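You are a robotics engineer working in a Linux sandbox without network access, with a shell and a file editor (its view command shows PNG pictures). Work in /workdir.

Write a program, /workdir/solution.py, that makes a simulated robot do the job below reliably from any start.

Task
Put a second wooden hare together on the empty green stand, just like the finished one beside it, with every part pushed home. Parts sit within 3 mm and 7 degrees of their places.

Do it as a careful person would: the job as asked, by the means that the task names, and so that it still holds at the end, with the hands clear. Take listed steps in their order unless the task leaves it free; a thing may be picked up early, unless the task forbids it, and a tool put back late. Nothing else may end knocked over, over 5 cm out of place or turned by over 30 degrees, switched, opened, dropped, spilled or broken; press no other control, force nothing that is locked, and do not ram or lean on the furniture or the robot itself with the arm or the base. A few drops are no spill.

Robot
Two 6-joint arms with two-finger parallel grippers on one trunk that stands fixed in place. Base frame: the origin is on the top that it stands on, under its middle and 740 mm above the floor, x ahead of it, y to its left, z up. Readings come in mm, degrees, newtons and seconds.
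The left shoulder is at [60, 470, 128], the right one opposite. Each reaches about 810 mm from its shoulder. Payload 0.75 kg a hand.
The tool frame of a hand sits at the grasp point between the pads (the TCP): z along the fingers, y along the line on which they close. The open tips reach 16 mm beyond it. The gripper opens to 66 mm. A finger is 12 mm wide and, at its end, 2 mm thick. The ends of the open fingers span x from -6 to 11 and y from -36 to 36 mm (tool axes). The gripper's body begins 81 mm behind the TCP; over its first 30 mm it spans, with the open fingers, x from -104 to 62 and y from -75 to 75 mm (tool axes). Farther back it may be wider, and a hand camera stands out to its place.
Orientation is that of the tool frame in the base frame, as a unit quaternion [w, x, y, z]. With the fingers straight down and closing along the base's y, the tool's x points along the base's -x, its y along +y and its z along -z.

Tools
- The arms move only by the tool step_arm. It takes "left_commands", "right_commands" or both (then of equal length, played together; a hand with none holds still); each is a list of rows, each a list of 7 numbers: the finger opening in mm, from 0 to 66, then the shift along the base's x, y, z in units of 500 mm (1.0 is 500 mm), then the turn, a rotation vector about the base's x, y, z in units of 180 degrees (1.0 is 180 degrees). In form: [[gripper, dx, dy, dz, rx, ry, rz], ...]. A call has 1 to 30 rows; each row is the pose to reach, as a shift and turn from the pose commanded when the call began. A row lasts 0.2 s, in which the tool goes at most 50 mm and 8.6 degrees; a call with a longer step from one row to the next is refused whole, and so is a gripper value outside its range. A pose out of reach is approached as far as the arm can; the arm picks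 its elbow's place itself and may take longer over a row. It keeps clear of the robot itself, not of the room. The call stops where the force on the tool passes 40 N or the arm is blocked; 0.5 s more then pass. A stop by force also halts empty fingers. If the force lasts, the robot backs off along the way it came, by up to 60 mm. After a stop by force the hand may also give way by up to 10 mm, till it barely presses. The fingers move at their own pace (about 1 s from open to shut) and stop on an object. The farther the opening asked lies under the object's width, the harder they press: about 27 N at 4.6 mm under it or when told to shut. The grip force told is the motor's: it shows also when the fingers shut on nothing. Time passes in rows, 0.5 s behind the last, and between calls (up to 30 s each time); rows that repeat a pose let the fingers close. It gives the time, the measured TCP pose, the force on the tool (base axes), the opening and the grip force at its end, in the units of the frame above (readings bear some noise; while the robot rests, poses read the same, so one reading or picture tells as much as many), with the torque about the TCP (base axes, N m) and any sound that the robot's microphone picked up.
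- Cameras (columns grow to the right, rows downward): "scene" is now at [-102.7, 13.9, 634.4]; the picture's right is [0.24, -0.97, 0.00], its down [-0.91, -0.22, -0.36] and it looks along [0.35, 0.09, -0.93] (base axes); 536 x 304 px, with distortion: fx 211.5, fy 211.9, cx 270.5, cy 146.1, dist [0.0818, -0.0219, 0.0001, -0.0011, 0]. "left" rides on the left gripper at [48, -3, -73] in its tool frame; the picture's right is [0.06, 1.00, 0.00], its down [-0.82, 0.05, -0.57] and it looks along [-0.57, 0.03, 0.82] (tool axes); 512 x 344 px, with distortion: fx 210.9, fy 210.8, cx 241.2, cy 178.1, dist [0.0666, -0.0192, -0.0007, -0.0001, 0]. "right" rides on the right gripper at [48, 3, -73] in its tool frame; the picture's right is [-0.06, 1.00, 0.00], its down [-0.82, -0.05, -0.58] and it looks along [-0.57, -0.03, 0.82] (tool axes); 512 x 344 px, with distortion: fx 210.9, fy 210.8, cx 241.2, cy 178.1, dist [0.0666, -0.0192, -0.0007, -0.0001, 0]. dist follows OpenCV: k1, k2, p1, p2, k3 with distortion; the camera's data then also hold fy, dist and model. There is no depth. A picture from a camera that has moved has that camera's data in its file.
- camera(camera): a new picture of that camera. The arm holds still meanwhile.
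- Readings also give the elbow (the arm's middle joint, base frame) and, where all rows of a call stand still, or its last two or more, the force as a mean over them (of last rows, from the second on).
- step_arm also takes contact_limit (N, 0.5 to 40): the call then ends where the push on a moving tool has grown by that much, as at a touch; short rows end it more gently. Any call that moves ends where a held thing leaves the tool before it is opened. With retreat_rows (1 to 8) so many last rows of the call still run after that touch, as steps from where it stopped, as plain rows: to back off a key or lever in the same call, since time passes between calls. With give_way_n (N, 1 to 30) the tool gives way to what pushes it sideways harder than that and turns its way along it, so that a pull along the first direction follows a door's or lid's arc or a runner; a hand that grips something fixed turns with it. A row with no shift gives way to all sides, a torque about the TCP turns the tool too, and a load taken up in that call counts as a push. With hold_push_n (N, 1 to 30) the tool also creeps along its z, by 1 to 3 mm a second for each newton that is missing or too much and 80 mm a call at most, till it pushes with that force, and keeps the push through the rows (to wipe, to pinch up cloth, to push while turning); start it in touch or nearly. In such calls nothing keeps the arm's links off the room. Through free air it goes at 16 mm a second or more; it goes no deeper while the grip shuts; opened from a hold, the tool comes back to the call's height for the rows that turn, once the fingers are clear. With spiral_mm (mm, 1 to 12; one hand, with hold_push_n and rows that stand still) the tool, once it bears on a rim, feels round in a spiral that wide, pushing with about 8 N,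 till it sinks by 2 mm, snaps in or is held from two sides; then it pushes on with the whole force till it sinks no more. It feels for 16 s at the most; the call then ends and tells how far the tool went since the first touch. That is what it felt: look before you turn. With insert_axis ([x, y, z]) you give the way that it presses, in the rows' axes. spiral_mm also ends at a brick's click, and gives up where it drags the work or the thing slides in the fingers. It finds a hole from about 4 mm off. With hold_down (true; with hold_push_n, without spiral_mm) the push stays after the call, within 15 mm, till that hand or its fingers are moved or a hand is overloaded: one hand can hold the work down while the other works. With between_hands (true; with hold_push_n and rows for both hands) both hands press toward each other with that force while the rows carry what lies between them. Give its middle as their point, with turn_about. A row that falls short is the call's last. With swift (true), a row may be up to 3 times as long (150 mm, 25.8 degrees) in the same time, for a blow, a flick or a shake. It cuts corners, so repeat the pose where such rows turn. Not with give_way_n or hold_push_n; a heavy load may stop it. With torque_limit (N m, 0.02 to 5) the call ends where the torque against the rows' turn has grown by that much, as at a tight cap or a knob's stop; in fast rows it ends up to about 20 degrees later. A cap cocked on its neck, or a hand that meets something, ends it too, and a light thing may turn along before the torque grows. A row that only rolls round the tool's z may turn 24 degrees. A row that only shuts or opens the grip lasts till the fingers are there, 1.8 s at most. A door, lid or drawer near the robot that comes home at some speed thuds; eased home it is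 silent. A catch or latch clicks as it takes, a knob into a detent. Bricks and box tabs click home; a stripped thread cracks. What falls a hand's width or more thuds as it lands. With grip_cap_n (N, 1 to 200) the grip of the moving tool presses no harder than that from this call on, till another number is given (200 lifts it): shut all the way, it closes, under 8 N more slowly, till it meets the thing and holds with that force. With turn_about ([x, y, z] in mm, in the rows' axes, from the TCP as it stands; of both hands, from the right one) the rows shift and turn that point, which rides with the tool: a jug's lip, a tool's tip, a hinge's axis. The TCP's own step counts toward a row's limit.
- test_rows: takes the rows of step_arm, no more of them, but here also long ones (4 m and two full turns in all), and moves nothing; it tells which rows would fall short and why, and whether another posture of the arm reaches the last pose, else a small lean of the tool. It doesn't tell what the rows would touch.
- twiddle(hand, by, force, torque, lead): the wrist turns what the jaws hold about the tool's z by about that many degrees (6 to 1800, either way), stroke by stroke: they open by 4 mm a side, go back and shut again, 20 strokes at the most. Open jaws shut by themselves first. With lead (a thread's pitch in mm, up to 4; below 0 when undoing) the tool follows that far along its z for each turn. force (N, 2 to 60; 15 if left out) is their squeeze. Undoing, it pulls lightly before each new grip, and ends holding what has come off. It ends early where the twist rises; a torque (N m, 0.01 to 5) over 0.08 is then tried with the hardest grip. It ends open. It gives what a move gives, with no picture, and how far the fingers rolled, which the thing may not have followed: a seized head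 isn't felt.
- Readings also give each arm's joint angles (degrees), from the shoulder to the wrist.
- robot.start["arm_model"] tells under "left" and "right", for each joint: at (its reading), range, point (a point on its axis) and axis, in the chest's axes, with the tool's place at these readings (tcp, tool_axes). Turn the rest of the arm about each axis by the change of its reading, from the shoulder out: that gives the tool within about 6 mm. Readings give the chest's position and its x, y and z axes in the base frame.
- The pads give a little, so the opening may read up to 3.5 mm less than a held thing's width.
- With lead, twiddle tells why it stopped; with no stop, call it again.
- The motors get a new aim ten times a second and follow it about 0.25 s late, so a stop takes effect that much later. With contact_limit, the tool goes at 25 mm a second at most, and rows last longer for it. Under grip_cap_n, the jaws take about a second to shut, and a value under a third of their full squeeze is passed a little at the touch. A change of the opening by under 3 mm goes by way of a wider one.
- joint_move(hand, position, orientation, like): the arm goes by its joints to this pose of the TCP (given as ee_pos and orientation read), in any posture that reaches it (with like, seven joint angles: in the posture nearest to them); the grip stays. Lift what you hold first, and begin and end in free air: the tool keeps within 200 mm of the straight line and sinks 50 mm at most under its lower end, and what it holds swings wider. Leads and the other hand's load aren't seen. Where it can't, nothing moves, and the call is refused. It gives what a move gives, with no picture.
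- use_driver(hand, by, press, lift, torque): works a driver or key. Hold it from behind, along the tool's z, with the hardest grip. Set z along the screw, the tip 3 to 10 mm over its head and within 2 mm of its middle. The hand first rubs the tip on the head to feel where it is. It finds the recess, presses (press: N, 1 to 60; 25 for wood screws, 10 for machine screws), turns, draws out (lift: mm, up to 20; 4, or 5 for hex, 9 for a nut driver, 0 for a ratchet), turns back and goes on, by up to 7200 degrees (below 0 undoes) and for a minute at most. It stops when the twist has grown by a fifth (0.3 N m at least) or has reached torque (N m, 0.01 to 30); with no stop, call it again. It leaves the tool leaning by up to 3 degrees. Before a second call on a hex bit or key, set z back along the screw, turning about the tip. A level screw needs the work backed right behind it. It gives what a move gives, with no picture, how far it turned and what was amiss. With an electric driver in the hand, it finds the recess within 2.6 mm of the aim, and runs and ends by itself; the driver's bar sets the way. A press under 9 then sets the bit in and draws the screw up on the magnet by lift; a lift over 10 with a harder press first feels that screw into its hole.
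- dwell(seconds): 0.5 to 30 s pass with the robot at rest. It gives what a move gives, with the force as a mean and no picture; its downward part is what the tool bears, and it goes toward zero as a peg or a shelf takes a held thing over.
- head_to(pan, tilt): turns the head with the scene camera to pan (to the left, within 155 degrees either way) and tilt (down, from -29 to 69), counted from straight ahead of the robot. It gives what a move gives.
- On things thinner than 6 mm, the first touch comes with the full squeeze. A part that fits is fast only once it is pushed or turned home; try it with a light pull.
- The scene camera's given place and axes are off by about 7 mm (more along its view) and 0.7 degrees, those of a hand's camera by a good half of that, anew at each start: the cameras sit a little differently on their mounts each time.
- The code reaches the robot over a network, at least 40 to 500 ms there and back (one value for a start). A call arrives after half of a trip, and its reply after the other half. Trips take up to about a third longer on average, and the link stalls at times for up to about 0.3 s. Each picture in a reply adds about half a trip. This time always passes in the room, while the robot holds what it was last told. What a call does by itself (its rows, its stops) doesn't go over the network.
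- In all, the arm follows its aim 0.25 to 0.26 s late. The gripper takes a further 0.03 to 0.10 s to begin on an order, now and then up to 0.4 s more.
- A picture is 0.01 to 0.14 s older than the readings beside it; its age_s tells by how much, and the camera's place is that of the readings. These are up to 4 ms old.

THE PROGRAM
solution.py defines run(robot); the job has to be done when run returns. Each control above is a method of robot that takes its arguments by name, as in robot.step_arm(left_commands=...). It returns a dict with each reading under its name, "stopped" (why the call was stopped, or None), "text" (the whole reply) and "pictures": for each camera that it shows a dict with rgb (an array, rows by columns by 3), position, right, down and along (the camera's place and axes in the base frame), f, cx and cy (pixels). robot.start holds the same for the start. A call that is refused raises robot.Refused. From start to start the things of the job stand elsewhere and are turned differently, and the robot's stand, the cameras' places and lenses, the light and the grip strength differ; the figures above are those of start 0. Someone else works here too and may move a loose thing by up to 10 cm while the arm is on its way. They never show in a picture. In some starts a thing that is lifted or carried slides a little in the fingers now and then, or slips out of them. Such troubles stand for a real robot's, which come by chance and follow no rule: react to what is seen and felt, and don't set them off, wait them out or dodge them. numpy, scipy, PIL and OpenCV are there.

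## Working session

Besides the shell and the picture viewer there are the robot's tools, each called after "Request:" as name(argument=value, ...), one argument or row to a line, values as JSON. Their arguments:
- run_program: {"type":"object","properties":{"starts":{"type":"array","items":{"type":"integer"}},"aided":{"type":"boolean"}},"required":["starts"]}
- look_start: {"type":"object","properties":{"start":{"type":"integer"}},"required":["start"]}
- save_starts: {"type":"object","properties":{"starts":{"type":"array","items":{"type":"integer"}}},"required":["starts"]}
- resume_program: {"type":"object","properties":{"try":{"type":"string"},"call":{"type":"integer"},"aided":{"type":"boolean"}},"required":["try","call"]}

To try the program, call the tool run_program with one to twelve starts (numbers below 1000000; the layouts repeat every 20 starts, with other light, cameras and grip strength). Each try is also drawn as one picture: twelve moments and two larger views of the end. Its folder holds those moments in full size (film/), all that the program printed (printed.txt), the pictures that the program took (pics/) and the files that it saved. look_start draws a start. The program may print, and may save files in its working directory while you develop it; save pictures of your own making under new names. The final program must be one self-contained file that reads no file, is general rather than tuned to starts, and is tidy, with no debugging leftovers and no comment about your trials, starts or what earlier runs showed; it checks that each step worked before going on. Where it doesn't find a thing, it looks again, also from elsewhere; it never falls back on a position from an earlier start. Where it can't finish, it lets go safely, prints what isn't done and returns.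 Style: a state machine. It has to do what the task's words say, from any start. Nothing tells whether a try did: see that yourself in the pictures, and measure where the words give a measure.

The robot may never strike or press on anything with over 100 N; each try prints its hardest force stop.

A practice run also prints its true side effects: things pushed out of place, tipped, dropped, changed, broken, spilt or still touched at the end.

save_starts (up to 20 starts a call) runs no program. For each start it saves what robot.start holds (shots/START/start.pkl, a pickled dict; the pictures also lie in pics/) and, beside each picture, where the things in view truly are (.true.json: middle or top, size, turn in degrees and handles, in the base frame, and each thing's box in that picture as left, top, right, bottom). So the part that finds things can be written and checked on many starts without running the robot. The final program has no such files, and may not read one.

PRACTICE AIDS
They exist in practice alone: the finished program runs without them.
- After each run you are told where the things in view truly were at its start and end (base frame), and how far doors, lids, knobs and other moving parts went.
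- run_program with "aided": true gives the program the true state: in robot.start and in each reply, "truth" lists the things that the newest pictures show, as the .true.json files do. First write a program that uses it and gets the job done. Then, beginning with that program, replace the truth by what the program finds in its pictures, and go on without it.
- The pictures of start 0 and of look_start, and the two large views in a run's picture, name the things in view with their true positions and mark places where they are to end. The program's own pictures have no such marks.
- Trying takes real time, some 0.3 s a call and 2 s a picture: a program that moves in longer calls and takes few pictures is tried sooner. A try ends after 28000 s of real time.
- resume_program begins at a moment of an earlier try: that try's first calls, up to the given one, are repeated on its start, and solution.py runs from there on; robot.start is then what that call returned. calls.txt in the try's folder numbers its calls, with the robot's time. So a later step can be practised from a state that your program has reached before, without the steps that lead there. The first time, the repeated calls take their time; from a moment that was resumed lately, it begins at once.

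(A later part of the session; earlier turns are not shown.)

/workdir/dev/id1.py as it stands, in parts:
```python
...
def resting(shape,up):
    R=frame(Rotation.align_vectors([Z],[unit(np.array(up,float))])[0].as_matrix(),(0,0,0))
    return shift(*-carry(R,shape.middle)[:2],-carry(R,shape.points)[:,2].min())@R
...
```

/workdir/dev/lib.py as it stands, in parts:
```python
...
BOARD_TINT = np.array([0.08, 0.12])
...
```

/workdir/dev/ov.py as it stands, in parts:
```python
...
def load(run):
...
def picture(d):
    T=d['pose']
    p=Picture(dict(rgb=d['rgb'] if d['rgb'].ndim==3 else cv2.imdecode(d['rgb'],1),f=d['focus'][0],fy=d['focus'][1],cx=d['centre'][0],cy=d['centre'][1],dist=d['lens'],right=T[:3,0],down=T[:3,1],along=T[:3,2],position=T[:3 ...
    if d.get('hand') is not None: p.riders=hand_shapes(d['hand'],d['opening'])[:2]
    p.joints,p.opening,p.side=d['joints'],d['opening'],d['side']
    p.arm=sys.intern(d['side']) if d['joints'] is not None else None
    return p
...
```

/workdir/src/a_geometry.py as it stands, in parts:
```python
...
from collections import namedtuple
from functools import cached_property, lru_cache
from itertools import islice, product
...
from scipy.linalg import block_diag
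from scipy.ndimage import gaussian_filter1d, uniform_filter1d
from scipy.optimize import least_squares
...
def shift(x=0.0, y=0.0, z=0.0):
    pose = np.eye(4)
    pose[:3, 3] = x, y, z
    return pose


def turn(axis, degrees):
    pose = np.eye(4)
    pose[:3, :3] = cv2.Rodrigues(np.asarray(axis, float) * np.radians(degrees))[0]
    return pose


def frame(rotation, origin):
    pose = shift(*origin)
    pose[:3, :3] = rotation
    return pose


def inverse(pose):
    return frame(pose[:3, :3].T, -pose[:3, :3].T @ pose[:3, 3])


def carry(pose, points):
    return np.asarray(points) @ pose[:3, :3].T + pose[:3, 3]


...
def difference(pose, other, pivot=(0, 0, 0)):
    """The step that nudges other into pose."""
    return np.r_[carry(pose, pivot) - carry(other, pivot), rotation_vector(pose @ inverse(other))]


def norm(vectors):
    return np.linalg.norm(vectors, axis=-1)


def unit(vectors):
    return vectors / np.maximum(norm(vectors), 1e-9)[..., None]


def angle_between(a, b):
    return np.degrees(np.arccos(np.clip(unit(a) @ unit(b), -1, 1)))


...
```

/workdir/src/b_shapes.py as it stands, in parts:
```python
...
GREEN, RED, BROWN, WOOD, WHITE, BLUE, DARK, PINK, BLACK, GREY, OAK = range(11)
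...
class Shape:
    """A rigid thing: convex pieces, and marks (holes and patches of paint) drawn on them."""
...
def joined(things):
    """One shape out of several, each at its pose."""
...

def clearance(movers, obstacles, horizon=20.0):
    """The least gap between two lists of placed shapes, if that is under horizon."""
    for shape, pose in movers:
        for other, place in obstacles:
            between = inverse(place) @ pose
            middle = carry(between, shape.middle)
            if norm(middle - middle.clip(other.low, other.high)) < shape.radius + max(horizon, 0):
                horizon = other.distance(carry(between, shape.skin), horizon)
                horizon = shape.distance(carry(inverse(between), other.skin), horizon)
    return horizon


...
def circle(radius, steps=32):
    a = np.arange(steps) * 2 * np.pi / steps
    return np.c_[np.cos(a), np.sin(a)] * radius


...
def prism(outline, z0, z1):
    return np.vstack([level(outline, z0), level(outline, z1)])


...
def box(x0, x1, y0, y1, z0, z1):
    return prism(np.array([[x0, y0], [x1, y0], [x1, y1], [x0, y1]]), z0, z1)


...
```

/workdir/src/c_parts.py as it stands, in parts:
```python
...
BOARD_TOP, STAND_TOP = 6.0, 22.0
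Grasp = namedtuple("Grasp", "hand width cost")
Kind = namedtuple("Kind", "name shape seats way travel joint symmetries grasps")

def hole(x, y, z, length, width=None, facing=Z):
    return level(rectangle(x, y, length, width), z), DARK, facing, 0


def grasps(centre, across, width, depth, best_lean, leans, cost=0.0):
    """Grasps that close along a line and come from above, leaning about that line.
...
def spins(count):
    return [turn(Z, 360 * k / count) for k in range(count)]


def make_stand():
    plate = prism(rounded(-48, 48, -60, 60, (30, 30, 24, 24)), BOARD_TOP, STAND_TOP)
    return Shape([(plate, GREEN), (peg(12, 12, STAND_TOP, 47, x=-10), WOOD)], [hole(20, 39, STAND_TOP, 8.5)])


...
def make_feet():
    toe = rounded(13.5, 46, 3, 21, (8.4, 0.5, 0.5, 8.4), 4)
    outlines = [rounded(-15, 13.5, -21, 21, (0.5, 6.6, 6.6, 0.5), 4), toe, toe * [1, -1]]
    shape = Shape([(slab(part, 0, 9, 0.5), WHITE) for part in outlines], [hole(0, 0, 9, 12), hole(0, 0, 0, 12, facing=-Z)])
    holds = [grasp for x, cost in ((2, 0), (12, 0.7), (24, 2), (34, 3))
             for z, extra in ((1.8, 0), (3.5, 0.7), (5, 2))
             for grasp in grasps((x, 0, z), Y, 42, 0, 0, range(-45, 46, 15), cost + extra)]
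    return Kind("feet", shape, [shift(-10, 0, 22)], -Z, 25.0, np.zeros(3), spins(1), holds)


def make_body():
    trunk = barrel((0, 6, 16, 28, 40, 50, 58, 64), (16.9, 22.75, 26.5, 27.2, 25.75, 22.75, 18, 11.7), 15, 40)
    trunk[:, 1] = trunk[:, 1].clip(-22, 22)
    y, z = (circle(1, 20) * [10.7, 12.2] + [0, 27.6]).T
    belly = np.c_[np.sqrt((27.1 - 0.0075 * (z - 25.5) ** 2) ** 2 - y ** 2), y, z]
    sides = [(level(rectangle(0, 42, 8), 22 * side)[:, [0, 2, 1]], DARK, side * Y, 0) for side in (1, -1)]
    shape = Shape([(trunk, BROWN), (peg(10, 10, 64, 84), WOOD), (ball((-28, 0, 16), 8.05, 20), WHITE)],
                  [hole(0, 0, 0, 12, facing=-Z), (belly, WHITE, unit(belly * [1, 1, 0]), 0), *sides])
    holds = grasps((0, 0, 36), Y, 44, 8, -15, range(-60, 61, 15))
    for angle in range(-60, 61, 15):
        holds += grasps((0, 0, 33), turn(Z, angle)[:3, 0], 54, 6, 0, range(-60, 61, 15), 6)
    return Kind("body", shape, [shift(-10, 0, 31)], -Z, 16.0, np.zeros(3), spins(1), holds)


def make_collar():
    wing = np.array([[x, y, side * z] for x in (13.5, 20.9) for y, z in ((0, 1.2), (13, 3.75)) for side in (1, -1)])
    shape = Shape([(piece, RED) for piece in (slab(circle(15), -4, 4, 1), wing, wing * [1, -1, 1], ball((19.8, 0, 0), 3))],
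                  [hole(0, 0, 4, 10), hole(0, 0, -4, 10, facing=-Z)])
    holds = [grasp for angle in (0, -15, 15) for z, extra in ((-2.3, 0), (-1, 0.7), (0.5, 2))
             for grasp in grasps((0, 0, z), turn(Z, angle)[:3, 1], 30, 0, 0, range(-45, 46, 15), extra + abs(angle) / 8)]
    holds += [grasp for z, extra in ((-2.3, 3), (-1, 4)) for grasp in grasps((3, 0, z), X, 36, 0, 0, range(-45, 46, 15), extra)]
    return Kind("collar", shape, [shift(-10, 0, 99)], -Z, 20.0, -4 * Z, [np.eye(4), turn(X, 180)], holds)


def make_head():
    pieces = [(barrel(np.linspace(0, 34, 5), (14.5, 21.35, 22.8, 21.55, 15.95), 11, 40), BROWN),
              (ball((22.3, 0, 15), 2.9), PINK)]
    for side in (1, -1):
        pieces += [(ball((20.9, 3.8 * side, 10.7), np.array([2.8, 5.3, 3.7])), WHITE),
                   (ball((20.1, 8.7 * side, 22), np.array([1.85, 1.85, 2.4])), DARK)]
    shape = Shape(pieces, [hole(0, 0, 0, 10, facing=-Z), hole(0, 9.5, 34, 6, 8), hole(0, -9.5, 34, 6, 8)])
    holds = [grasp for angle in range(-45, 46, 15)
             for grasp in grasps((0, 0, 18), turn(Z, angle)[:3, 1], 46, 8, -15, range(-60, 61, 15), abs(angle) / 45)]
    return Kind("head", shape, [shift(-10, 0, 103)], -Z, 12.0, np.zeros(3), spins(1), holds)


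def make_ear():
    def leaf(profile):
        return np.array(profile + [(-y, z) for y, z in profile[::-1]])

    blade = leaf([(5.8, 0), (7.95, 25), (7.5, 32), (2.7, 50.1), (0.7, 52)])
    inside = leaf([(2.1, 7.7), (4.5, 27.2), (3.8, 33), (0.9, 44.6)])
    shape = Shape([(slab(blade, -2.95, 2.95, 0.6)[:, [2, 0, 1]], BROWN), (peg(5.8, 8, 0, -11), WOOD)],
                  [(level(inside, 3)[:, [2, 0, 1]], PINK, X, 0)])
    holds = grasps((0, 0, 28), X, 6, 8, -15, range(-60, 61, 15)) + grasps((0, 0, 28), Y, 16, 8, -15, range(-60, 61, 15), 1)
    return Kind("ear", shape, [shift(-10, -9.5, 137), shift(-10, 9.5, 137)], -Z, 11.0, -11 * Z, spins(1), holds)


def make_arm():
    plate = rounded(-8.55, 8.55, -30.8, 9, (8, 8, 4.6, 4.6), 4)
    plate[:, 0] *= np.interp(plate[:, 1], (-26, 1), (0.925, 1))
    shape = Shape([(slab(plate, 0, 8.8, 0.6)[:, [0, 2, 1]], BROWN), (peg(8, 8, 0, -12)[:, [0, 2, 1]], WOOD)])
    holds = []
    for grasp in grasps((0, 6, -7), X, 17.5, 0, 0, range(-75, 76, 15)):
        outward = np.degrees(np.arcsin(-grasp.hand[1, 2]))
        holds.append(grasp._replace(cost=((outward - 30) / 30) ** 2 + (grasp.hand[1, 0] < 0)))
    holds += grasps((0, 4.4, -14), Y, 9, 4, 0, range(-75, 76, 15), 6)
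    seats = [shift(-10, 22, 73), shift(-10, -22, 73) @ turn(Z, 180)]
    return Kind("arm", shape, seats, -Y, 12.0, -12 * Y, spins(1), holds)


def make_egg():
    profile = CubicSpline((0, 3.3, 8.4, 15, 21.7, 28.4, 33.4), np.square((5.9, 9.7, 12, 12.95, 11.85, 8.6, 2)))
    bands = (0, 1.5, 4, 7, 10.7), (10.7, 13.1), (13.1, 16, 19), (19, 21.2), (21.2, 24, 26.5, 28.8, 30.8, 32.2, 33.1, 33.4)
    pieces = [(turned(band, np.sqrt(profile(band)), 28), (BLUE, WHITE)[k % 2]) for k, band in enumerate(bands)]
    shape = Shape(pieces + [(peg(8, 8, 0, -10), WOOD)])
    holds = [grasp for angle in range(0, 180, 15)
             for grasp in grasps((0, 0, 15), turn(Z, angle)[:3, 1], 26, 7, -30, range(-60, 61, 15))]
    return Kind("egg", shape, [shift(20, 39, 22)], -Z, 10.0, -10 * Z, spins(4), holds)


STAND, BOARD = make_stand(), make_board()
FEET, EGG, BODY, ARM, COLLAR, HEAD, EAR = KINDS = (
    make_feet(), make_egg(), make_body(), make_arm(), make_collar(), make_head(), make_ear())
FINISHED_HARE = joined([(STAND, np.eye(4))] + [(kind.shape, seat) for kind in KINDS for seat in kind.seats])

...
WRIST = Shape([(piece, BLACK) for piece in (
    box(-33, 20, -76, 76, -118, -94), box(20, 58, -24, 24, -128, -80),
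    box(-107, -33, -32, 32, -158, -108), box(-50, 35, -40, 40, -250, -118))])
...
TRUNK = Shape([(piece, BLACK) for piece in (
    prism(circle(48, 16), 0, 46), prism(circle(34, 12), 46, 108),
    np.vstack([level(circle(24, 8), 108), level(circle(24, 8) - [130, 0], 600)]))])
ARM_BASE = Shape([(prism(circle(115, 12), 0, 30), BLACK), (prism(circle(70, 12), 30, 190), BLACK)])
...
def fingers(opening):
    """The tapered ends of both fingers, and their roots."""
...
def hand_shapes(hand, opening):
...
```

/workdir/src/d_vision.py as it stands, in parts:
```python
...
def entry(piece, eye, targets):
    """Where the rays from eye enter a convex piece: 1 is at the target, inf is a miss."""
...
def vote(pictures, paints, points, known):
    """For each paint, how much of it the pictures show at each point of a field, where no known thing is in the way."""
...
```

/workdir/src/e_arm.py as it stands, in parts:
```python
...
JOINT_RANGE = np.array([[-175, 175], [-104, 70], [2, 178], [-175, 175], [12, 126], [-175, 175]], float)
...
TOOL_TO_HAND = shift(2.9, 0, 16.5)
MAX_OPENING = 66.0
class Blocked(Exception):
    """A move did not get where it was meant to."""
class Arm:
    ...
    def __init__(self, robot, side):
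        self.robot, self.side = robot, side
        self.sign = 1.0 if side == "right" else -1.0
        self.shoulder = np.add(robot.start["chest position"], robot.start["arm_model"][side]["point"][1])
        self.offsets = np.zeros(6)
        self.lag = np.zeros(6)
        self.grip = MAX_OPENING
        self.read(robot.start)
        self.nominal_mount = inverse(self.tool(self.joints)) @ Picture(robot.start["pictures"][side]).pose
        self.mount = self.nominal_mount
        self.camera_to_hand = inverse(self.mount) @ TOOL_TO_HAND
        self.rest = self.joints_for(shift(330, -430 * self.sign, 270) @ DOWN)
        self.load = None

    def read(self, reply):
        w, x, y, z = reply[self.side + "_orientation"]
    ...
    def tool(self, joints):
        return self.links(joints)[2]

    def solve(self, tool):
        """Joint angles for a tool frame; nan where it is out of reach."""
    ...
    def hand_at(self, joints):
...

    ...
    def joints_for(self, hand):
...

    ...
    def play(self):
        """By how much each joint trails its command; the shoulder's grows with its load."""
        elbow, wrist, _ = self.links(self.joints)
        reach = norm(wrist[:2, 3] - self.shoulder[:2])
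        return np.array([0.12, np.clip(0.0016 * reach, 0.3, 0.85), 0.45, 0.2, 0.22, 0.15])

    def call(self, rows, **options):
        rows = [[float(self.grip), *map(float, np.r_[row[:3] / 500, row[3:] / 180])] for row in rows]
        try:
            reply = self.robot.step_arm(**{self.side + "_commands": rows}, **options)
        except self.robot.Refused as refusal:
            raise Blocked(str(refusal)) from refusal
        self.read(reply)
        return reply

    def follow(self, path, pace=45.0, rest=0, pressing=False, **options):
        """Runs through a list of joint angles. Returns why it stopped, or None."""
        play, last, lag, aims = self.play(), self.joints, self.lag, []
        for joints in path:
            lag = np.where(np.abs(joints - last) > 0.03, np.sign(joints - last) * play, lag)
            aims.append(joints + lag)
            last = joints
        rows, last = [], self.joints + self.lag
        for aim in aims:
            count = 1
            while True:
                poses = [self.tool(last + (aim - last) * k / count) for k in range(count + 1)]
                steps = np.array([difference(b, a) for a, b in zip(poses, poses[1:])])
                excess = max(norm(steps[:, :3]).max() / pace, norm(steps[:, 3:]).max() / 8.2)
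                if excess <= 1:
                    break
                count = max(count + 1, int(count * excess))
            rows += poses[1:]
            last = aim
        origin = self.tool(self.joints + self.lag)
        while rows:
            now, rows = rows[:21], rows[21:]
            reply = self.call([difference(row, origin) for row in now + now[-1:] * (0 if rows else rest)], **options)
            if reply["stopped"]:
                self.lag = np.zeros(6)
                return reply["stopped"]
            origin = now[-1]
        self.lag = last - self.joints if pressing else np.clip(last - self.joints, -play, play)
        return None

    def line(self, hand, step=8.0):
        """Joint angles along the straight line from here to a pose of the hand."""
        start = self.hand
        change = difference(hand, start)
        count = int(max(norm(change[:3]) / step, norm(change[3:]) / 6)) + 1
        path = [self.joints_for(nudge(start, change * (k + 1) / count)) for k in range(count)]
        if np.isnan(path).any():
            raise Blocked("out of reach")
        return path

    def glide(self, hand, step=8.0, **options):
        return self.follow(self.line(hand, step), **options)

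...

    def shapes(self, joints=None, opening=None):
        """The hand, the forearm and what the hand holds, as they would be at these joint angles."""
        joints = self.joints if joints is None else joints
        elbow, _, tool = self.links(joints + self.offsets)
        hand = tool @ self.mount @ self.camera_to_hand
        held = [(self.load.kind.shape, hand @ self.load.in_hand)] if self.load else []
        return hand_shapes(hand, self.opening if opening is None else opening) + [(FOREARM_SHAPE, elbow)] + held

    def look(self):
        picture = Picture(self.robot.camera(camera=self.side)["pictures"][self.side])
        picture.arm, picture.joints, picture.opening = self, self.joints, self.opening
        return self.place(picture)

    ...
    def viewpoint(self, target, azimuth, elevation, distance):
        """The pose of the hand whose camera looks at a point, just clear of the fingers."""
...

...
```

View /workdir/v/a.png

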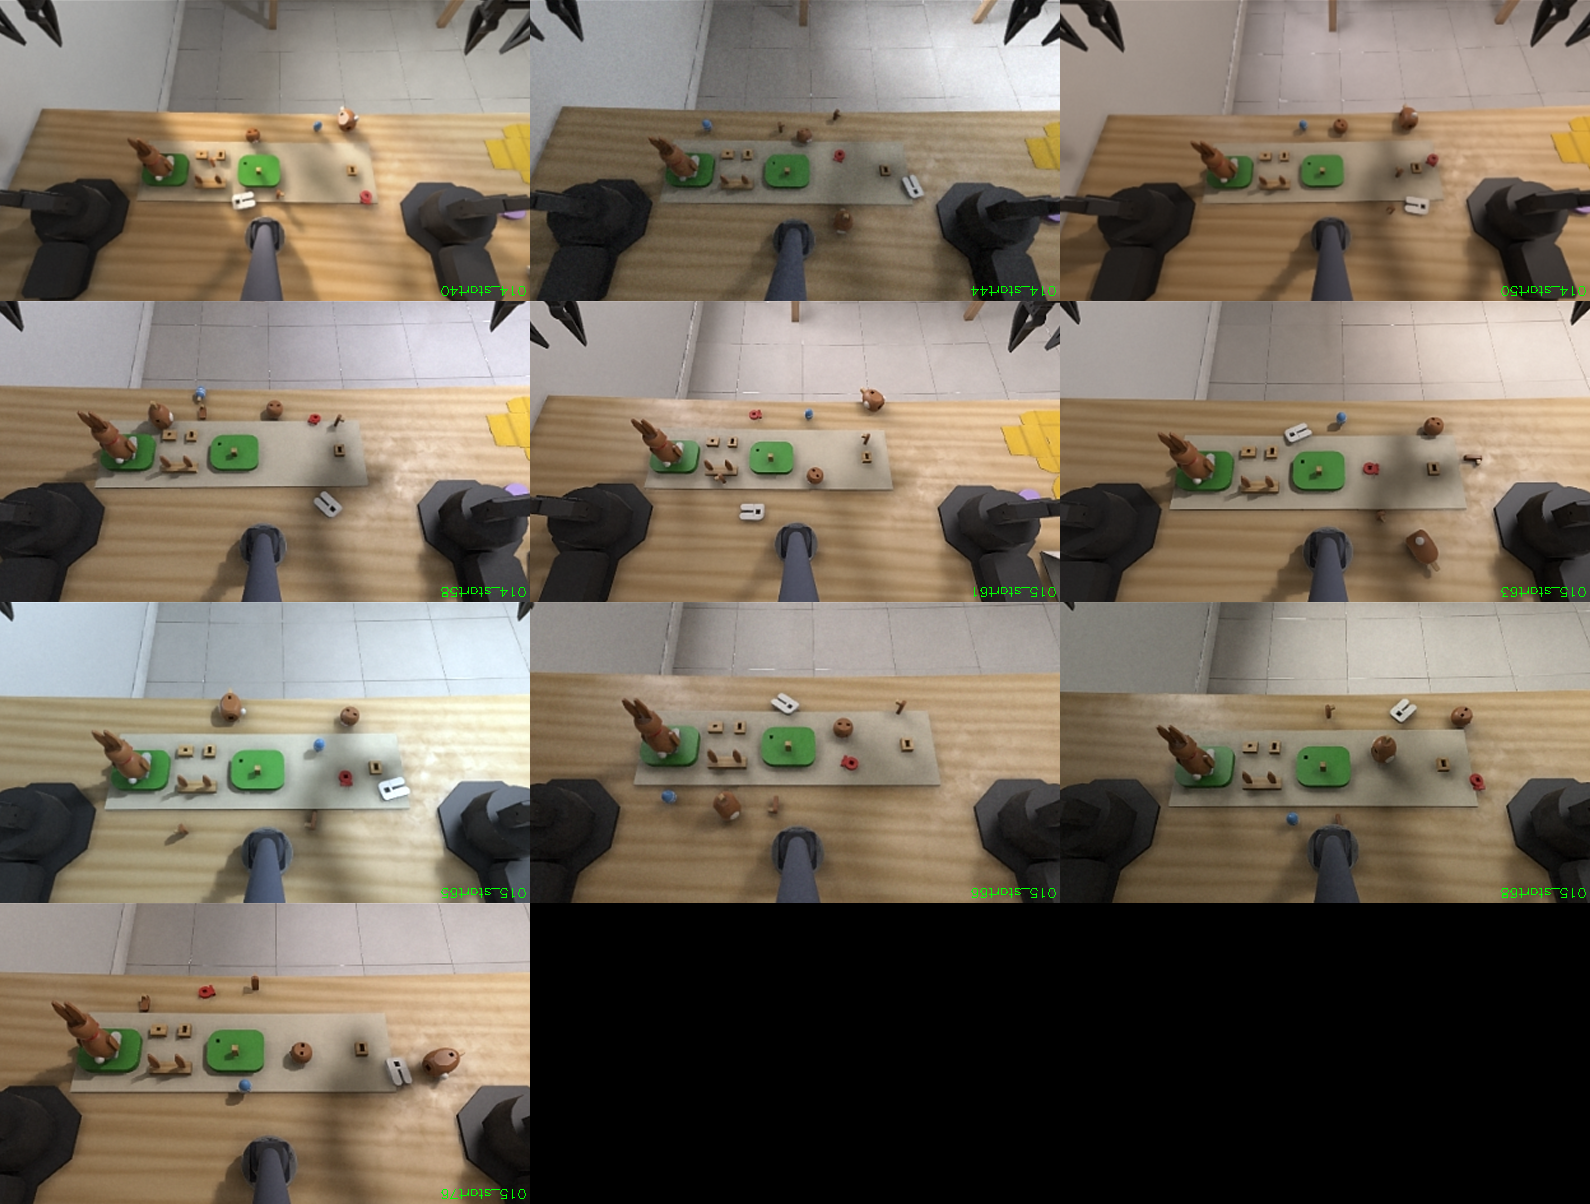

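```bash
cd /workdir/src
python - <<'E'
f='a_geometry.py'; s=open(f).read()
s=s.replace("from functools import","from dataclasses import dataclass\nfrom functools import")
s=s.replace("from scipy.ndimage import gaussian_filter1d, uniform_filter1d","from scipy.ndimage import gaussian_filter, gaussian_filter1d, maximum_filter, uniform_filter1d")
open(f,'w').write(s)

f='c_parts.py'; s=open(f).read()
def sub(a,b,new):
    global s
    i=s.index(a); j=s.index(b,i); s=s[:i]+new+s[j:]
sub('Grasp = namedtuple','def hole(','''RACK_SLOTS = shift(-45, 108, 19), shift(-45, 160, 19)


@dataclass(eq=False)
class Grasp:
    hand: np.ndarray
    width: float
    cost: float


@dataclass(eq=False)
class Kind:
    name: str
    shape: Shape
    seats: list                     # its places in the stand's frame
    travel: float                   # how far it slides on or in
    grasps: list
    rests: list                     # sides that may face up, each with the cost of setting it down so
    joint: tuple = (0, 0, 0)        # the point that enters first
    way: tuple = (0, 0, -1)         # the direction in which it goes home
    turns: int = 1                  # how many turns about z fill a seat alike

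    @property
    def paint(self):
        return self.shape.pieces[0].paint


''')
s=s.replace('''def make_stand():''','''def rolled(angles):
    """The rests of a round thing that lies on its side."""
    return [(turn(Z, angle)[:3, 0], np.inf) for angle in angles]


def make_stand():''')
s=s.replace('Kind("feet", shape, [shift(-10, 0, 22)], -Z, 25.0, np.zeros(3), spins(1), holds)','Kind("feet", shape, [shift(-10, 0, 22)], 25, holds, [(Z, 0)])')
sub('    for angle in range(-60, 61, 15):\n        holds += grasps((0, 0, 33)','\n\ndef make_collar','''    for angle in range(-30, 31, 15):
        holds += grasps((0, 0, 33), turn(Z, angle)[:3, 0], 54, 5, 0, range(-60, 61, 15), 4)
    rests = [(Z, 0), (Y, 1), (-Y, 1)] + rolled((0, 45, 135, 180, 225, 315))
    return Kind("body", shape, [shift(-10, 0, 31)], 16, holds, rests)
''')
s=s.replace('Kind("collar", shape, [shift(-10, 0, 99)], -Z, 20.0, -4 * Z, [np.eye(4), turn(X, 180)], holds)','Kind("collar", shape, [shift(-10, 0, 99)], 20, holds, [(Z, 0)], (0, 0, -4))')
sub('    return Kind("head"','\n\ndef make_ear','''    holds += grasps((0, 0, 17), Y, 46, 6, 0, (-135, -120, 120, 135))
    rests = [(Z, 0), (-Z, 1), (X, 6)] + rolled(range(60, 360, 60))
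    return Kind("head", shape, [shift(-10, 0, 103)], 12, holds, rests)
''')
sub('    holds = grasps((0, 0, 28), X, 6','\n\ndef make_arm','''    holds = grasps((0, 0, 28), X, 6, 8, -15, range(-60, 61, 15)) + grasps((0, 0, 28), Y, 16, 8, -15, range(-60, 61, 15), 1)
    for x in (-2, 2):
        for z, width, cost in ((28, 16, 3), (40, 11, 5)):
            holds += grasps((x, 0, z), Y, width, 0, 0, (-60, -45, -30, 30, 45, 60), cost)
    return Kind("ear", shape, [shift(-10, -9.5, 137), shift(-10, 9.5, 137)], 11, holds, [(X, 0), (-X, 0)], (0, 0, -11))
''')
sub('    holds = []\n    for grasp in grasps((0, 6, -7)','\n\ndef make_egg','''    holds = grasps((0, 4.4, -25), Y, 9, 2, 0, (-60, -45, -30, 30, 45, 60), 4)
    for y, side in ((6, 1), (4, -1)):
        for grasp in grasps((0, y, -7), X, 17, 0, 0, range(-75, 76, 15)):
            outward = np.degrees(np.arcsin(-grasp.hand[1, 2]))
            if (outward + 1) * side > 0:
                holds.append(Grasp(grasp.hand, grasp.width, min(((outward - 30) / 30) ** 2, 3) + (grasp.hand[1, 0] < 0)))
    seats = [shift(-10, 22, 73), shift(-10, -22, 73) @ turn(Z, 180)]
    rests = [(Z, 2), (X, 0), (-X, 0), (-Y, 0), (Y + 0.45 * Z, 0)]
    return Kind("arm", shape, seats, 12, holds, rests, (0, -12, 0), (0, -1, 0))
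''')
s=s.replace('Kind("egg", shape, [shift(20, 39, 22)], -Z, 10.0, -10 * Z, spins(4), holds)','Kind("egg", shape, [shift(20, 39, 21.7)], 10, holds, [(Z, 2)] + rolled((0, 30, 60)), (0, 0, -10), turns=4)')
s=s.replace('''FINISHED_HARE = joined''','''HOSTS = {ARM: BODY, COLLAR: BODY, HEAD: BODY, EAR: HEAD}
UNKNOWN_PART = Shape([(prism(circle(32, 12), 0, 90), BROWN)])
FINISHED_HARE = joined''')
s=s.replace("hole(20, 39, STAND_TOP, 8.5)","hole(20, 39.1, STAND_TOP, 8.5)")
open(f,'w').write(s)

f='b_shapes.py'; s=open(f).read()
s=s.replace('''def clearance(''','''def resting(shape, up):
    """The pose of a shape that lies with this side up and its middle over the origin."""
    pose = frame(Rotation.align_vectors([Z], [up])[0].as_matrix(), (0, 0, 0))
    return shift(*-carry(pose, shape.middle)) @ pose


def clearance(''')
open(f,'w').write(s)

f='e_arm.py'; s=open(f).read()
s=s.replace("        self.load = None\n\n    def read","        self.tint = BOARD_TINT\n        self.load = None\n\n    def read")
s=s.replace("        self.lag = np.zeros(6)\n        self.grip = MAX","        self.lag = np.zeros(6)\n        self.strain = np.zeros(3)\n        self.grip = MAX")
s=s.replace("np.clip(0.0016 * reach, 0.3, 0.85)","np.clip(0.1 + 0.0016 * reach, 0.4, 0.95)")
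s=s.replace('''        self.read(reply)
        return reply

''','''        self.read(reply)
        if self.load and self.opening < 0.6 * self.load.width:
            raise Blocked(f"the {self.load.kind.name} slipped out of the fingers")
        return reply

''',1)
sub('    def follow(','        play, last, lag','''    def follow(self, path, pace=45.0):
        """Runs through a list of joint angles, pace mm a row at most."""
''')
sub('        origin = self.tool(self.joints + self.lag)\n','    def line(','''        origin = self.tool(self.joints + self.lag)
        while rows:
            now, rows = rows[:21], rows[21:]
            stopped = self.call([difference(row, origin) for row in now])["stopped"]
            if stopped:
                self.lag = np.zeros(6)
                raise Blocked(stopped)
            origin = now[-1]
        self.lag = np.clip(last - self.joints, -play, play)

''')
sub('    def glide(','    def shapes(','''    def glide(self, hand, pace=15.0):
        self.follow(self.line(hand, min(pace, 8)), pace)

    def correct(self, hand, point, spread):
        """One small move of a point of the hand toward where it should be.

        Every joint that moves adds some scatter, and one that turns back through its play adds more,
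        so only those are moved that are worth it.
        """
        here, before = self.hand, self.joints
        error = difference(hand, here, point) / spread
        effect = np.array([difference(self.hand_at(before + 0.1 * e), here, point) / 0.1 / spread for e in np.eye(6)]).T
        options = []
        for moved in map(np.array, product((True, False), repeat=6)):
            columns, step = effect[:, moved], np.zeros(6)
            step[moved] = np.linalg.solve(columns.T @ columns + 0.02 * np.eye(moved.sum()), columns.T @ error)
            scatter = moved * np.where(step * self.lag > 0, 0.02, 0.1)
            options.append((np.sum((error - effect @ step) ** 2) + np.sum((effect * scatter) ** 2), step))
        step = min(options, key=itemgetter(0))[1]
        if step.any():
            self.follow([before + step])
            taut = (self.joints - before) * np.sign(step) > 0.05
            self.lag = np.where(taut, np.sign(step) * self.play(), self.lag)

    def creep(self, hand, way, point=(0, 0, 0), stride=2.0, push=3.5, spread=0.4):
        """Inches along a way toward a pose of the hand, keeping a point of it on that line.

        It stops when the hand has fallen push mm behind its orders, and returns the distance left.
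        """
        def remaining():
            return difference(hand, self.hand, point)[:3] @ way

        spread = np.r_[spread + 0.3 * np.abs(way), 0.8, 0.8, 0.8]
        behind, left = 0.0, remaining()
        for _ in range(int(max(left, 0) / stride + push) + 5):
            if left < 0.7 or behind > push:
                break
            step = min(left, stride)
            self.correct(shift(*(step - left) * way) @ hand, point, spread)
            done, left = left - remaining(), remaining()
            behind = behind + step - done if done < 0.6 * step else behind / 3
        self.strain = self.strain + behind * way
        return left

    def relax(self):
        """Takes back the orders that the hand could not follow, so that it stops pressing."""
        strain, self.strain = self.strain, np.zeros(3)
        if norm(strain) > 1:
            self.call([np.r_[-strain, 0, 0, 0]])

    def set_grip(self, opening):
        self.grip = float(np.clip(opening, 0, MAX_OPENING))
        self.call([np.zeros(6)])

''')
s=s.replace('["pictures"][self.side])\n        picture.arm','["pictures"][self.side], self.tint)\n        picture.arm')
open(f,'w').write(s)
E
cat > f_room.py <<'E'
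# ---------------------------------------------------------------- the room

TABLE = Shape([(box(-900, 900, -1200, 1200, -50, 0), OAK)])
TABLE.skin = np.zeros((0, 3))
LOOKOUTS = (45, 0), (60, 10), (30, 30), (45, 40), (60, 50), (75, 40), (60, 110), (80, 120)


@dataclass(eq=False)
class Part:
    kind: Kind
    pose: np.ndarray                # where it lies
    certainty: np.ndarray           # information matrix of that pose
    in_hand: np.ndarray = None      # while it is held: its pose in the hand's frame,
    gripped: np.ndarray = None      # that pose as it was after the grip or the last slip,
    width: float = 0.0              # and the opening of the fingers

    @property
    def middle(self):
        return carry(self.pose, self.kind.shape.middle)


class Room:
    """What is known to stand where, and the ways that keep clear of it."""

    def __init__(self, arms):
        self.arms = arms
        self.stand = self.board = self.model = None
        self.loose, self.unknown = [], []
        self.fitted, self.hare = [], STAND

    def set_fitted(self, fitted):
        """Notes which seats of the hare are filled: pairs of a kind and the number of its seat."""
        self.fitted = fitted
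        self.hare = joined([(STAND, np.eye(4))] + [(kind.shape, kind.seats[number]) for kind, number in fitted])

    def free_seats(self, kind):
        return [number for number in range(len(kind.seats)) if (kind, number) not in self.fitted]

    def missing(self):
        """The kinds of which a part is needed but not yet found."""
        return [kind for kind in KINDS if sum(part.kind is kind for part in self.loose) < len(self.free_seats(kind))]

    def floor(self):
        return [(TABLE, np.eye(4))] + [(BOARD, self.board)] * (self.board is not None)

    def things(self, without=None):
        standing = [(self.hare, self.stand), (FINISHED_HARE, self.model)]
        standing += [(part.kind.shape, part.pose) for part in self.loose if part is not without and part.in_hand is None]
        return [thing for thing in standing if thing[1] is not None]

    def other(self, arm):
        return self.arms[self.arms[0] is arm]

    def fixtures(self):
        return [(TRUNK, np.eye(4))] + [(ARM_BASE, shift(*arm.shoulder[:2])) for arm in self.arms]

    def obstacles(self, without=None):
        unknown = [(UNKNOWN_PART, shift(*spot[:2])) for spot in self.unknown]
        return self.floor() + self.things(without) + self.fixtures() + unknown

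    def support(self, points):
        """Height of the table, the board or the stand under each point."""
        def over(shape, pose):
            return (np.abs(carry(inverse(pose), points)[..., :2]) < shape.high[:2]).all(-1)

        return np.maximum(over(BOARD, self.board) * BOARD_TOP, over(STAND, self.stand) * STAND_TOP)

    def laid(self, shape, pose):
        """A pose raised or lowered till the shape touches what is under it."""
        points = carry(pose, shape.skin)
        return shift(z=(self.support(points) - points[:, 2]).max()) @ pose

    def route(self, arm, goal, margin):
        """Postures that lead to the goal clear of everything, or None."""
        def raised(joints, height):
            hand = arm.hand_at(joints)
            inward = unit(np.r_[(arm.shoulder - hand[:3, 3])[:2], 0])
            for pull in range(0, 200, 20):
                lifted = arm.joints_for(shift(*(height * Z + pull * inward)) @ hand)
                if lifted[2] > 30:
                    lifted[5] = joints[5] if abs(lifted[5] - joints[5]) > 90 else lifted[5]
                    return lifted.clip(JOINT_RANGE[:, 0] + 3, JOINT_RANGE[:, 1] - 3)
            return joints

        def clear(a, b):
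            sweep = np.abs(b - a) @ [9, 8, 7, 4, 4, 2]
            for share in np.random.default_rng(0).permutation(np.linspace(0, 1, int(sweep / 20) + 2)):
                shapes = arm.shapes(a + (b - a) * share, opening)
                need = min(margin, *(gap + norm(difference(shapes[0][1], hand)[:3]) / 8 for hand, gap in ends))
                if clearance(shapes, obstacles, need) < need:
                    return False
            return True

        opening = max(arm.opening, arm.grip)
        obstacles = self.obstacles() + self.other(arm).shapes()
        ends = [(arm.hand_at(joints), clearance(arm.shapes(joints, opening), obstacles) - 2) for joints in (arm.joints, goal)]
        if clear(arm.joints, goal):
            return [goal]
        heights = (0, 40, 80, 130, 190, 250)
        ups = {h: raised(arm.joints, h) if h else arm.joints for h in heights}
        downs = {h: raised(goal, h) if h else goal for h in heights}
        can_rise = lru_cache(None)(lambda h: not h or clear(arm.joints, ups[h]))
        can_sink = lru_cache(None)(lambda h: not h or clear(downs[h], goal))
        for up, down in sorted(product(heights, heights), key=sum)[1:]:
            if can_rise(up) and can_sink(down) and clear(ups[up], downs[down]):
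                return [ups[up]] * (up > 0) + [downs[down]] * (down > 0) + [goal]
        return None

    def go(self, arm, goal, margin):
        route = self.route(arm, goal, margin) if arm.slack(goal) > 0 else None
        if route is None:
            raise Blocked("no clear way")
        arm.follow(route)
        if norm(difference(arm.hand, arm.hand_at(goal))[:3]) > 25:
            raise Blocked("the arm fell short")

    def park(self, arm):
        if np.abs(arm.joints - arm.rest).max() > 4:
            self.go(arm, arm.rest, 30)

    def travel(self, arm, hand, margin=18.0):
        self.park(self.other(arm))
        self.go(arm, arm.joints_for(hand), margin)

    def hidden(self, point, eye, others):
        """Whether one of these things stands between an eye and a point."""
        for shape, pose in others:
            back = inverse(pose)
            if any(entry(piece, carry(back, eye), carry(back, [point]))[0] < 0.9 for piece in shape.pieces):
                return True
        return False

    def lookouts(self, point, earlier, others, distance, elevation=45):
        """Arms and hand poses for a close look at a point: first those that add most to earlier pictures."""
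        options, obstacles = [], self.obstacles()
        for arm, azimuth, (slope, extra) in product(self.arms, range(0, 360, 30), LOOKOUTS):
            hand = arm.viewpoint(point, azimuth, slope, distance + extra)
            joints, eye = arm.joints_for(hand), carry(hand, inverse(arm.camera_to_hand)[:3, 3])
            if arm.slack(joints) > 5:
                apart = min([angle_between(eye - point, picture.pose[:3, 3] - point) for picture in earlier] + [70])
                cost = extra / 30 + abs(slope - elevation) / 25 - apart / 12 + np.abs(joints - arm.joints).max() / 120
                options.append((cost, arm, hand, joints, eye))
        for _, arm, hand, joints, eye in sorted(options, key=itemgetter(0)):
            if clearance(arm.shapes(joints, MAX_OPENING), obstacles, 22) >= 22 and not self.hidden(point, eye, others):
                yield arm, hand
E
git mv g_finder.py h_finder.py 2>/dev/null || mv g_finder.py h_finder.py
cat > g_planner.py <<'E'
# ---------------------------------------------------------------- choosing grasps

APPROACH = 45.0
HOVER = 18.0
DETOUR = 8.0


def cheapest(options, bound, cost, limit=np.inf):
    """The least cost under limit and its option, given a quick lower bound of the cost."""
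    best = np.inf, None
    for least, option in sorted(((bound(*option), option) for option in options), key=itemgetter(0)):
        if least >= min(limit, best[0]):
            break
        price = cost(*option)
        if price < min(limit, best[0]):
            best = price, option
    return best


class Planner:
    """Works out how to take up one part and where to bring it: to a seat, or to a spot for a new grip."""

    def __init__(self, room, part, spots, setbacks):
        self.room, self.part, self.kind, self.setbacks = room, part, part.kind, setbacks
        self.obstacles = room.obstacles(part)
        self.holds = list(product(room.arms, self.kind.grasps))
        self.targets = [(number, spin) for number in room.free_seats(self.kind) for spin in spins(self.kind.turns)]
        self.stopovers = [(room.laid(self.kind.shape, shift(*spot) @ spin @ resting(self.kind.shape, up)), cost)
                          for up, cost in self.kind.rests if np.isfinite(cost) for spot in spots for spin in spins(12)]
        for name in ("taking", "seat_bound", "seating", "onward_bound", "onward"):
            setattr(self, name, lru_cache(None)(getattr(self, name)))

    def awkwardness(self, arm, hand, *more):
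        """The cost of having the hand at these poses, which lie close together; inf where it cannot be."""
        if hand[2, 2] > -0.4:
            return np.inf
        postures = [arm.joints_for(pose) for pose in (hand, *more)]
        slack = min(arm.slack(joints) for joints in postures)
        if slack < 3 or np.ptp(postures, axis=0).max() > 90:
            return np.inf
        misses = [difference(hand, tried) / [30, 30, 30, 20, 20, 20] for which, tried in self.setbacks if which is arm]
        return max(0, 1 - slack / 20) * 2 + sum(8 * np.exp(-miss @ miss) for miss in misses)

    def tightness(self, arm, hand, opening, obstacles):
        """The cost of coming to a pose along the fingers, between these things."""
        as_read = hand @ inverse(arm.tool(arm.joints_for(hand)) @ TOOL_TO_HAND)
        floor, gap = clearance(hand_shapes(hand, opening), obstacles[:2], 2), 8.0
        for back in (0, 15, APPROACH):
            shapes = arm.shapes(arm.joints_for(hand @ shift(z=-back)), opening)[:4]
            gap = min(gap, clearance(shapes[:1], obstacles[2:], 8), clearance(shapes[1:], obstacles, 14) - 6,
                      clearance(shapes, [(TRUNK, as_read)], 8))
        return np.inf if min(gap, floor) < -2 else (1 - gap / 8) ** 2 * 4 + max(0, 1 - floor) * 4

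    def handling(self, arm, grasp, pose):
        """The cost and the finger opening for taking the part from a pose, or for leaving it there."""
        hand = pose @ grasp.hand
        cost = self.awkwardness(arm, hand, hand @ shift(z=-APPROACH), shift(z=30) @ hand)
        best = np.inf, 0
        for spare, extra in ((18, 0), (11, 0.6), (7, 1.5)) if np.isfinite(cost) else ():
            if best[0] > extra:
                opening = min(grasp.width + spare, MAX_OPENING)
                best = min(best, (self.tightness(arm, hand, opening, self.obstacles) + extra, opening))
        return cost + best[0], best[1]

    def taking(self, arm, grasp):
        return self.handling(arm, grasp, self.part.pose)

    def seated(self, number, spin):
        return self.room.stand @ self.kind.seats[number] @ spin

    def fitting(self, arm, grasp, pose):
        """The cost of bringing the part into this seated pose."""
        hand = pose @ grasp.hand
        hover = pose @ shift(*np.multiply(self.kind.way, -self.kind.travel - HOVER)) @ grasp.hand
        cost = self.awkwardness(arm, hand, hover, hand @ shift(z=-APPROACH))
        if np.isinf(cost):
            return cost
        hare = [(self.room.hare, self.room.stand)]
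        shapes = hand_shapes(hand, grasp.width + 5)
        gap = min(clearance(shapes[:1], hare, 2), clearance(shapes[1:], hare, 8) - 5)
        others = [thing for thing in self.obstacles if thing[0] is not self.room.hare]
        return cost + self.tightness(arm, hand, grasp.width + 5, others) + (np.inf if gap < -1 else max(0, 1 - gap) * 3)

    def seat_bound(self, arm, grasp):
        return min(self.awkwardness(arm, self.seated(*target) @ grasp.hand) for target in self.targets)

    def seating(self, arm, grasp):
        """The cost of the best seat for this grasp, and that seat's number and spin."""
        return cheapest(self.targets, lambda *target: self.awkwardness(arm, self.seated(*target) @ grasp.hand),
                        lambda *target: self.fitting(arm, grasp, self.seated(*target)))

    def direct_bound(self, arm, grasp, pose):
        seat = self.seat_bound(arm, grasp)
        return seat if np.isinf(seat) else seat + grasp.cost + self.awkwardness(arm, pose @ grasp.hand)

    def direct(self, pose):
        """The cost of the best way from a pose straight to a seat, and its arm and grasp."""
        def cost(arm, grasp):
            seat = self.seating(arm, grasp)[0]
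            return seat if np.isinf(seat) else seat + grasp.cost + self.handling(arm, grasp, pose)[0]

        return cheapest(self.holds, lambda arm, grasp: self.direct_bound(arm, grasp, pose), cost)

    def unfinished(self, stop):
        """The cost of a stopover that will take yet another one."""
        return 40 + angle_between(self.stopovers[stop][0][:3, 2], Z) / 10

    def onward_bound(self, stop):
        return min(self.unfinished(stop), *(self.direct_bound(*hold, self.stopovers[stop][0]) for hold in self.holds))

    def onward(self, stop):
        return min(self.unfinished(stop), self.direct(self.stopovers[stop][0])[0])

    def detour(self, holds, limit):
        """The cost of the best way over a stopover for holds (arm, grasp, cost so far), and the hold and the stop."""
        def bound(arm, grasp, spent, stop):
            pose, risk = self.stopovers[stop]
            cost = spent + DETOUR + risk + self.awkwardness(arm, pose @ grasp.hand)
            return cost + self.onward_bound(stop) if cost < limit else np.inf

        def cost(arm, grasp, spent, stop):
            pose, risk = self.stopovers[stop]
            cost = spent + DETOUR + risk + self.handling(arm, grasp, pose)[0]
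            return cost + self.onward(stop) if cost < limit else np.inf

        return cheapest([(*hold, stop) for hold in holds for stop in range(len(self.stopovers))], bound, cost, limit)

    def first_grip(self):
        """The arm, the grasp and the opening with which to take up the part, or None."""
        cost, hold = self.direct(self.part.pose)
        if cost > DETOUR + 2:
            holds = [(arm, grasp, grasp.cost / 2 + self.taking(arm, grasp)[0]) for arm, grasp in self.holds]
            holds = sorted((hold for hold in holds if np.isfinite(hold[2])), key=itemgetter(2))
            hold = self.detour(holds[:40], cost)[1] or hold
        return hold and (*hold[:2], self.taking(*hold[:2])[1])

    def destination(self, arm, may_fit):
        """For the part as it sits in this hand: a seat's number and spin, or else a pose to set it down in."""
        grasp = Grasp(inverse(self.part.in_hand), self.part.width, 0)
        cost, target = self.seating(arm, grasp) if may_fit else (np.inf, None)
        choice = self.detour([(arm, grasp, 0)], cost)[1] if cost > DETOUR + 4 else None
        return (None, self.stopovers[choice[-1]][0]) if choice else (target, None)
E
cd ../dev; python build.py; cat > t6.py <<'E'
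from ov import *
for k in KINDS:
    g=np.array([clearance([(fingers(round(min(g.width+3,66),1))[0],g.hand),(fingers(round(min(g.width+3,66),1))[1],g.hand),(WRIST,g.hand)],[(k.shape,np.eye(4))],5) for g in k.grasps])
    print(k.name,len(g),np.percentile(g,[0,10,50,90,100]),[(round(x,1),G.hand[:3,3].round(),G.hand[:3,2].round(1)) for x,G in zip(g,k.grasps) if x<.3][:6])
E
python t6.py
```

```text
feet 168 [1.37 1.38 1.48 1.5  1.5 ] []
egg 216 [2.03 2.07 2.2  2.26 2.29] []
body 108 [1.15 1.19 1.3  1.43 1.5 ] []
arm 34 [-4.18 -1.67  1.54  1.61  1.64] [(np.float64(-0.1), array([  1.,   4., -26.]), array([ 0.7,  0. , -0.7])), (np.float64(-4.2), array([  1.,   4., -27.]), array([ 0.5,  0. , -0.9])), (np.float64(-2.4), array([ -1.,   4., -27.]), array([-0.5,  0. , -0.9])), (np.float64(-0.1), array([ -1.,   4., -26.]), array([-0.7,  0. , -0.7])), (np.float64(-4.2), array([ -1.,   4., -27.]), array([-0.5,  0. , -0.9])), (np.float64(-2.4), array([  1.,   4., -27.]), array([ 0.5,  0. , -0.9]))]
collar 154 [-0.23 -0.15  1.51  1.63  1.66] [(np.float64(-0.0), array([ 0.,  0., -2.]), array([-0.7,  0.2, -0.7])), (np.float64(0.0), array([ 0.,  0., -2.]), array([-0.7,  0.2, -0.7])), (np.float64(-0.0), array([ 0.,  0., -1.]), array([-0.7,  0.2, -0.7])), (np.float64(0.2), array([ 0.,  0., -1.]), array([-0.7,  0.2, -0.7])), (np.float64(-0.1), array([0., 0., 0.]), array([-0.7,  0.2, -0.7])), (np.float64(-0.0), array([ 0.,  0., -2.]), array([-0.7, -0.2, -0.7]))]
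head 134 [2.24 2.28 2.32 2.37 2.38] []
ear 84 [0.46 0.93 1.49 1.96 1.97] []
```

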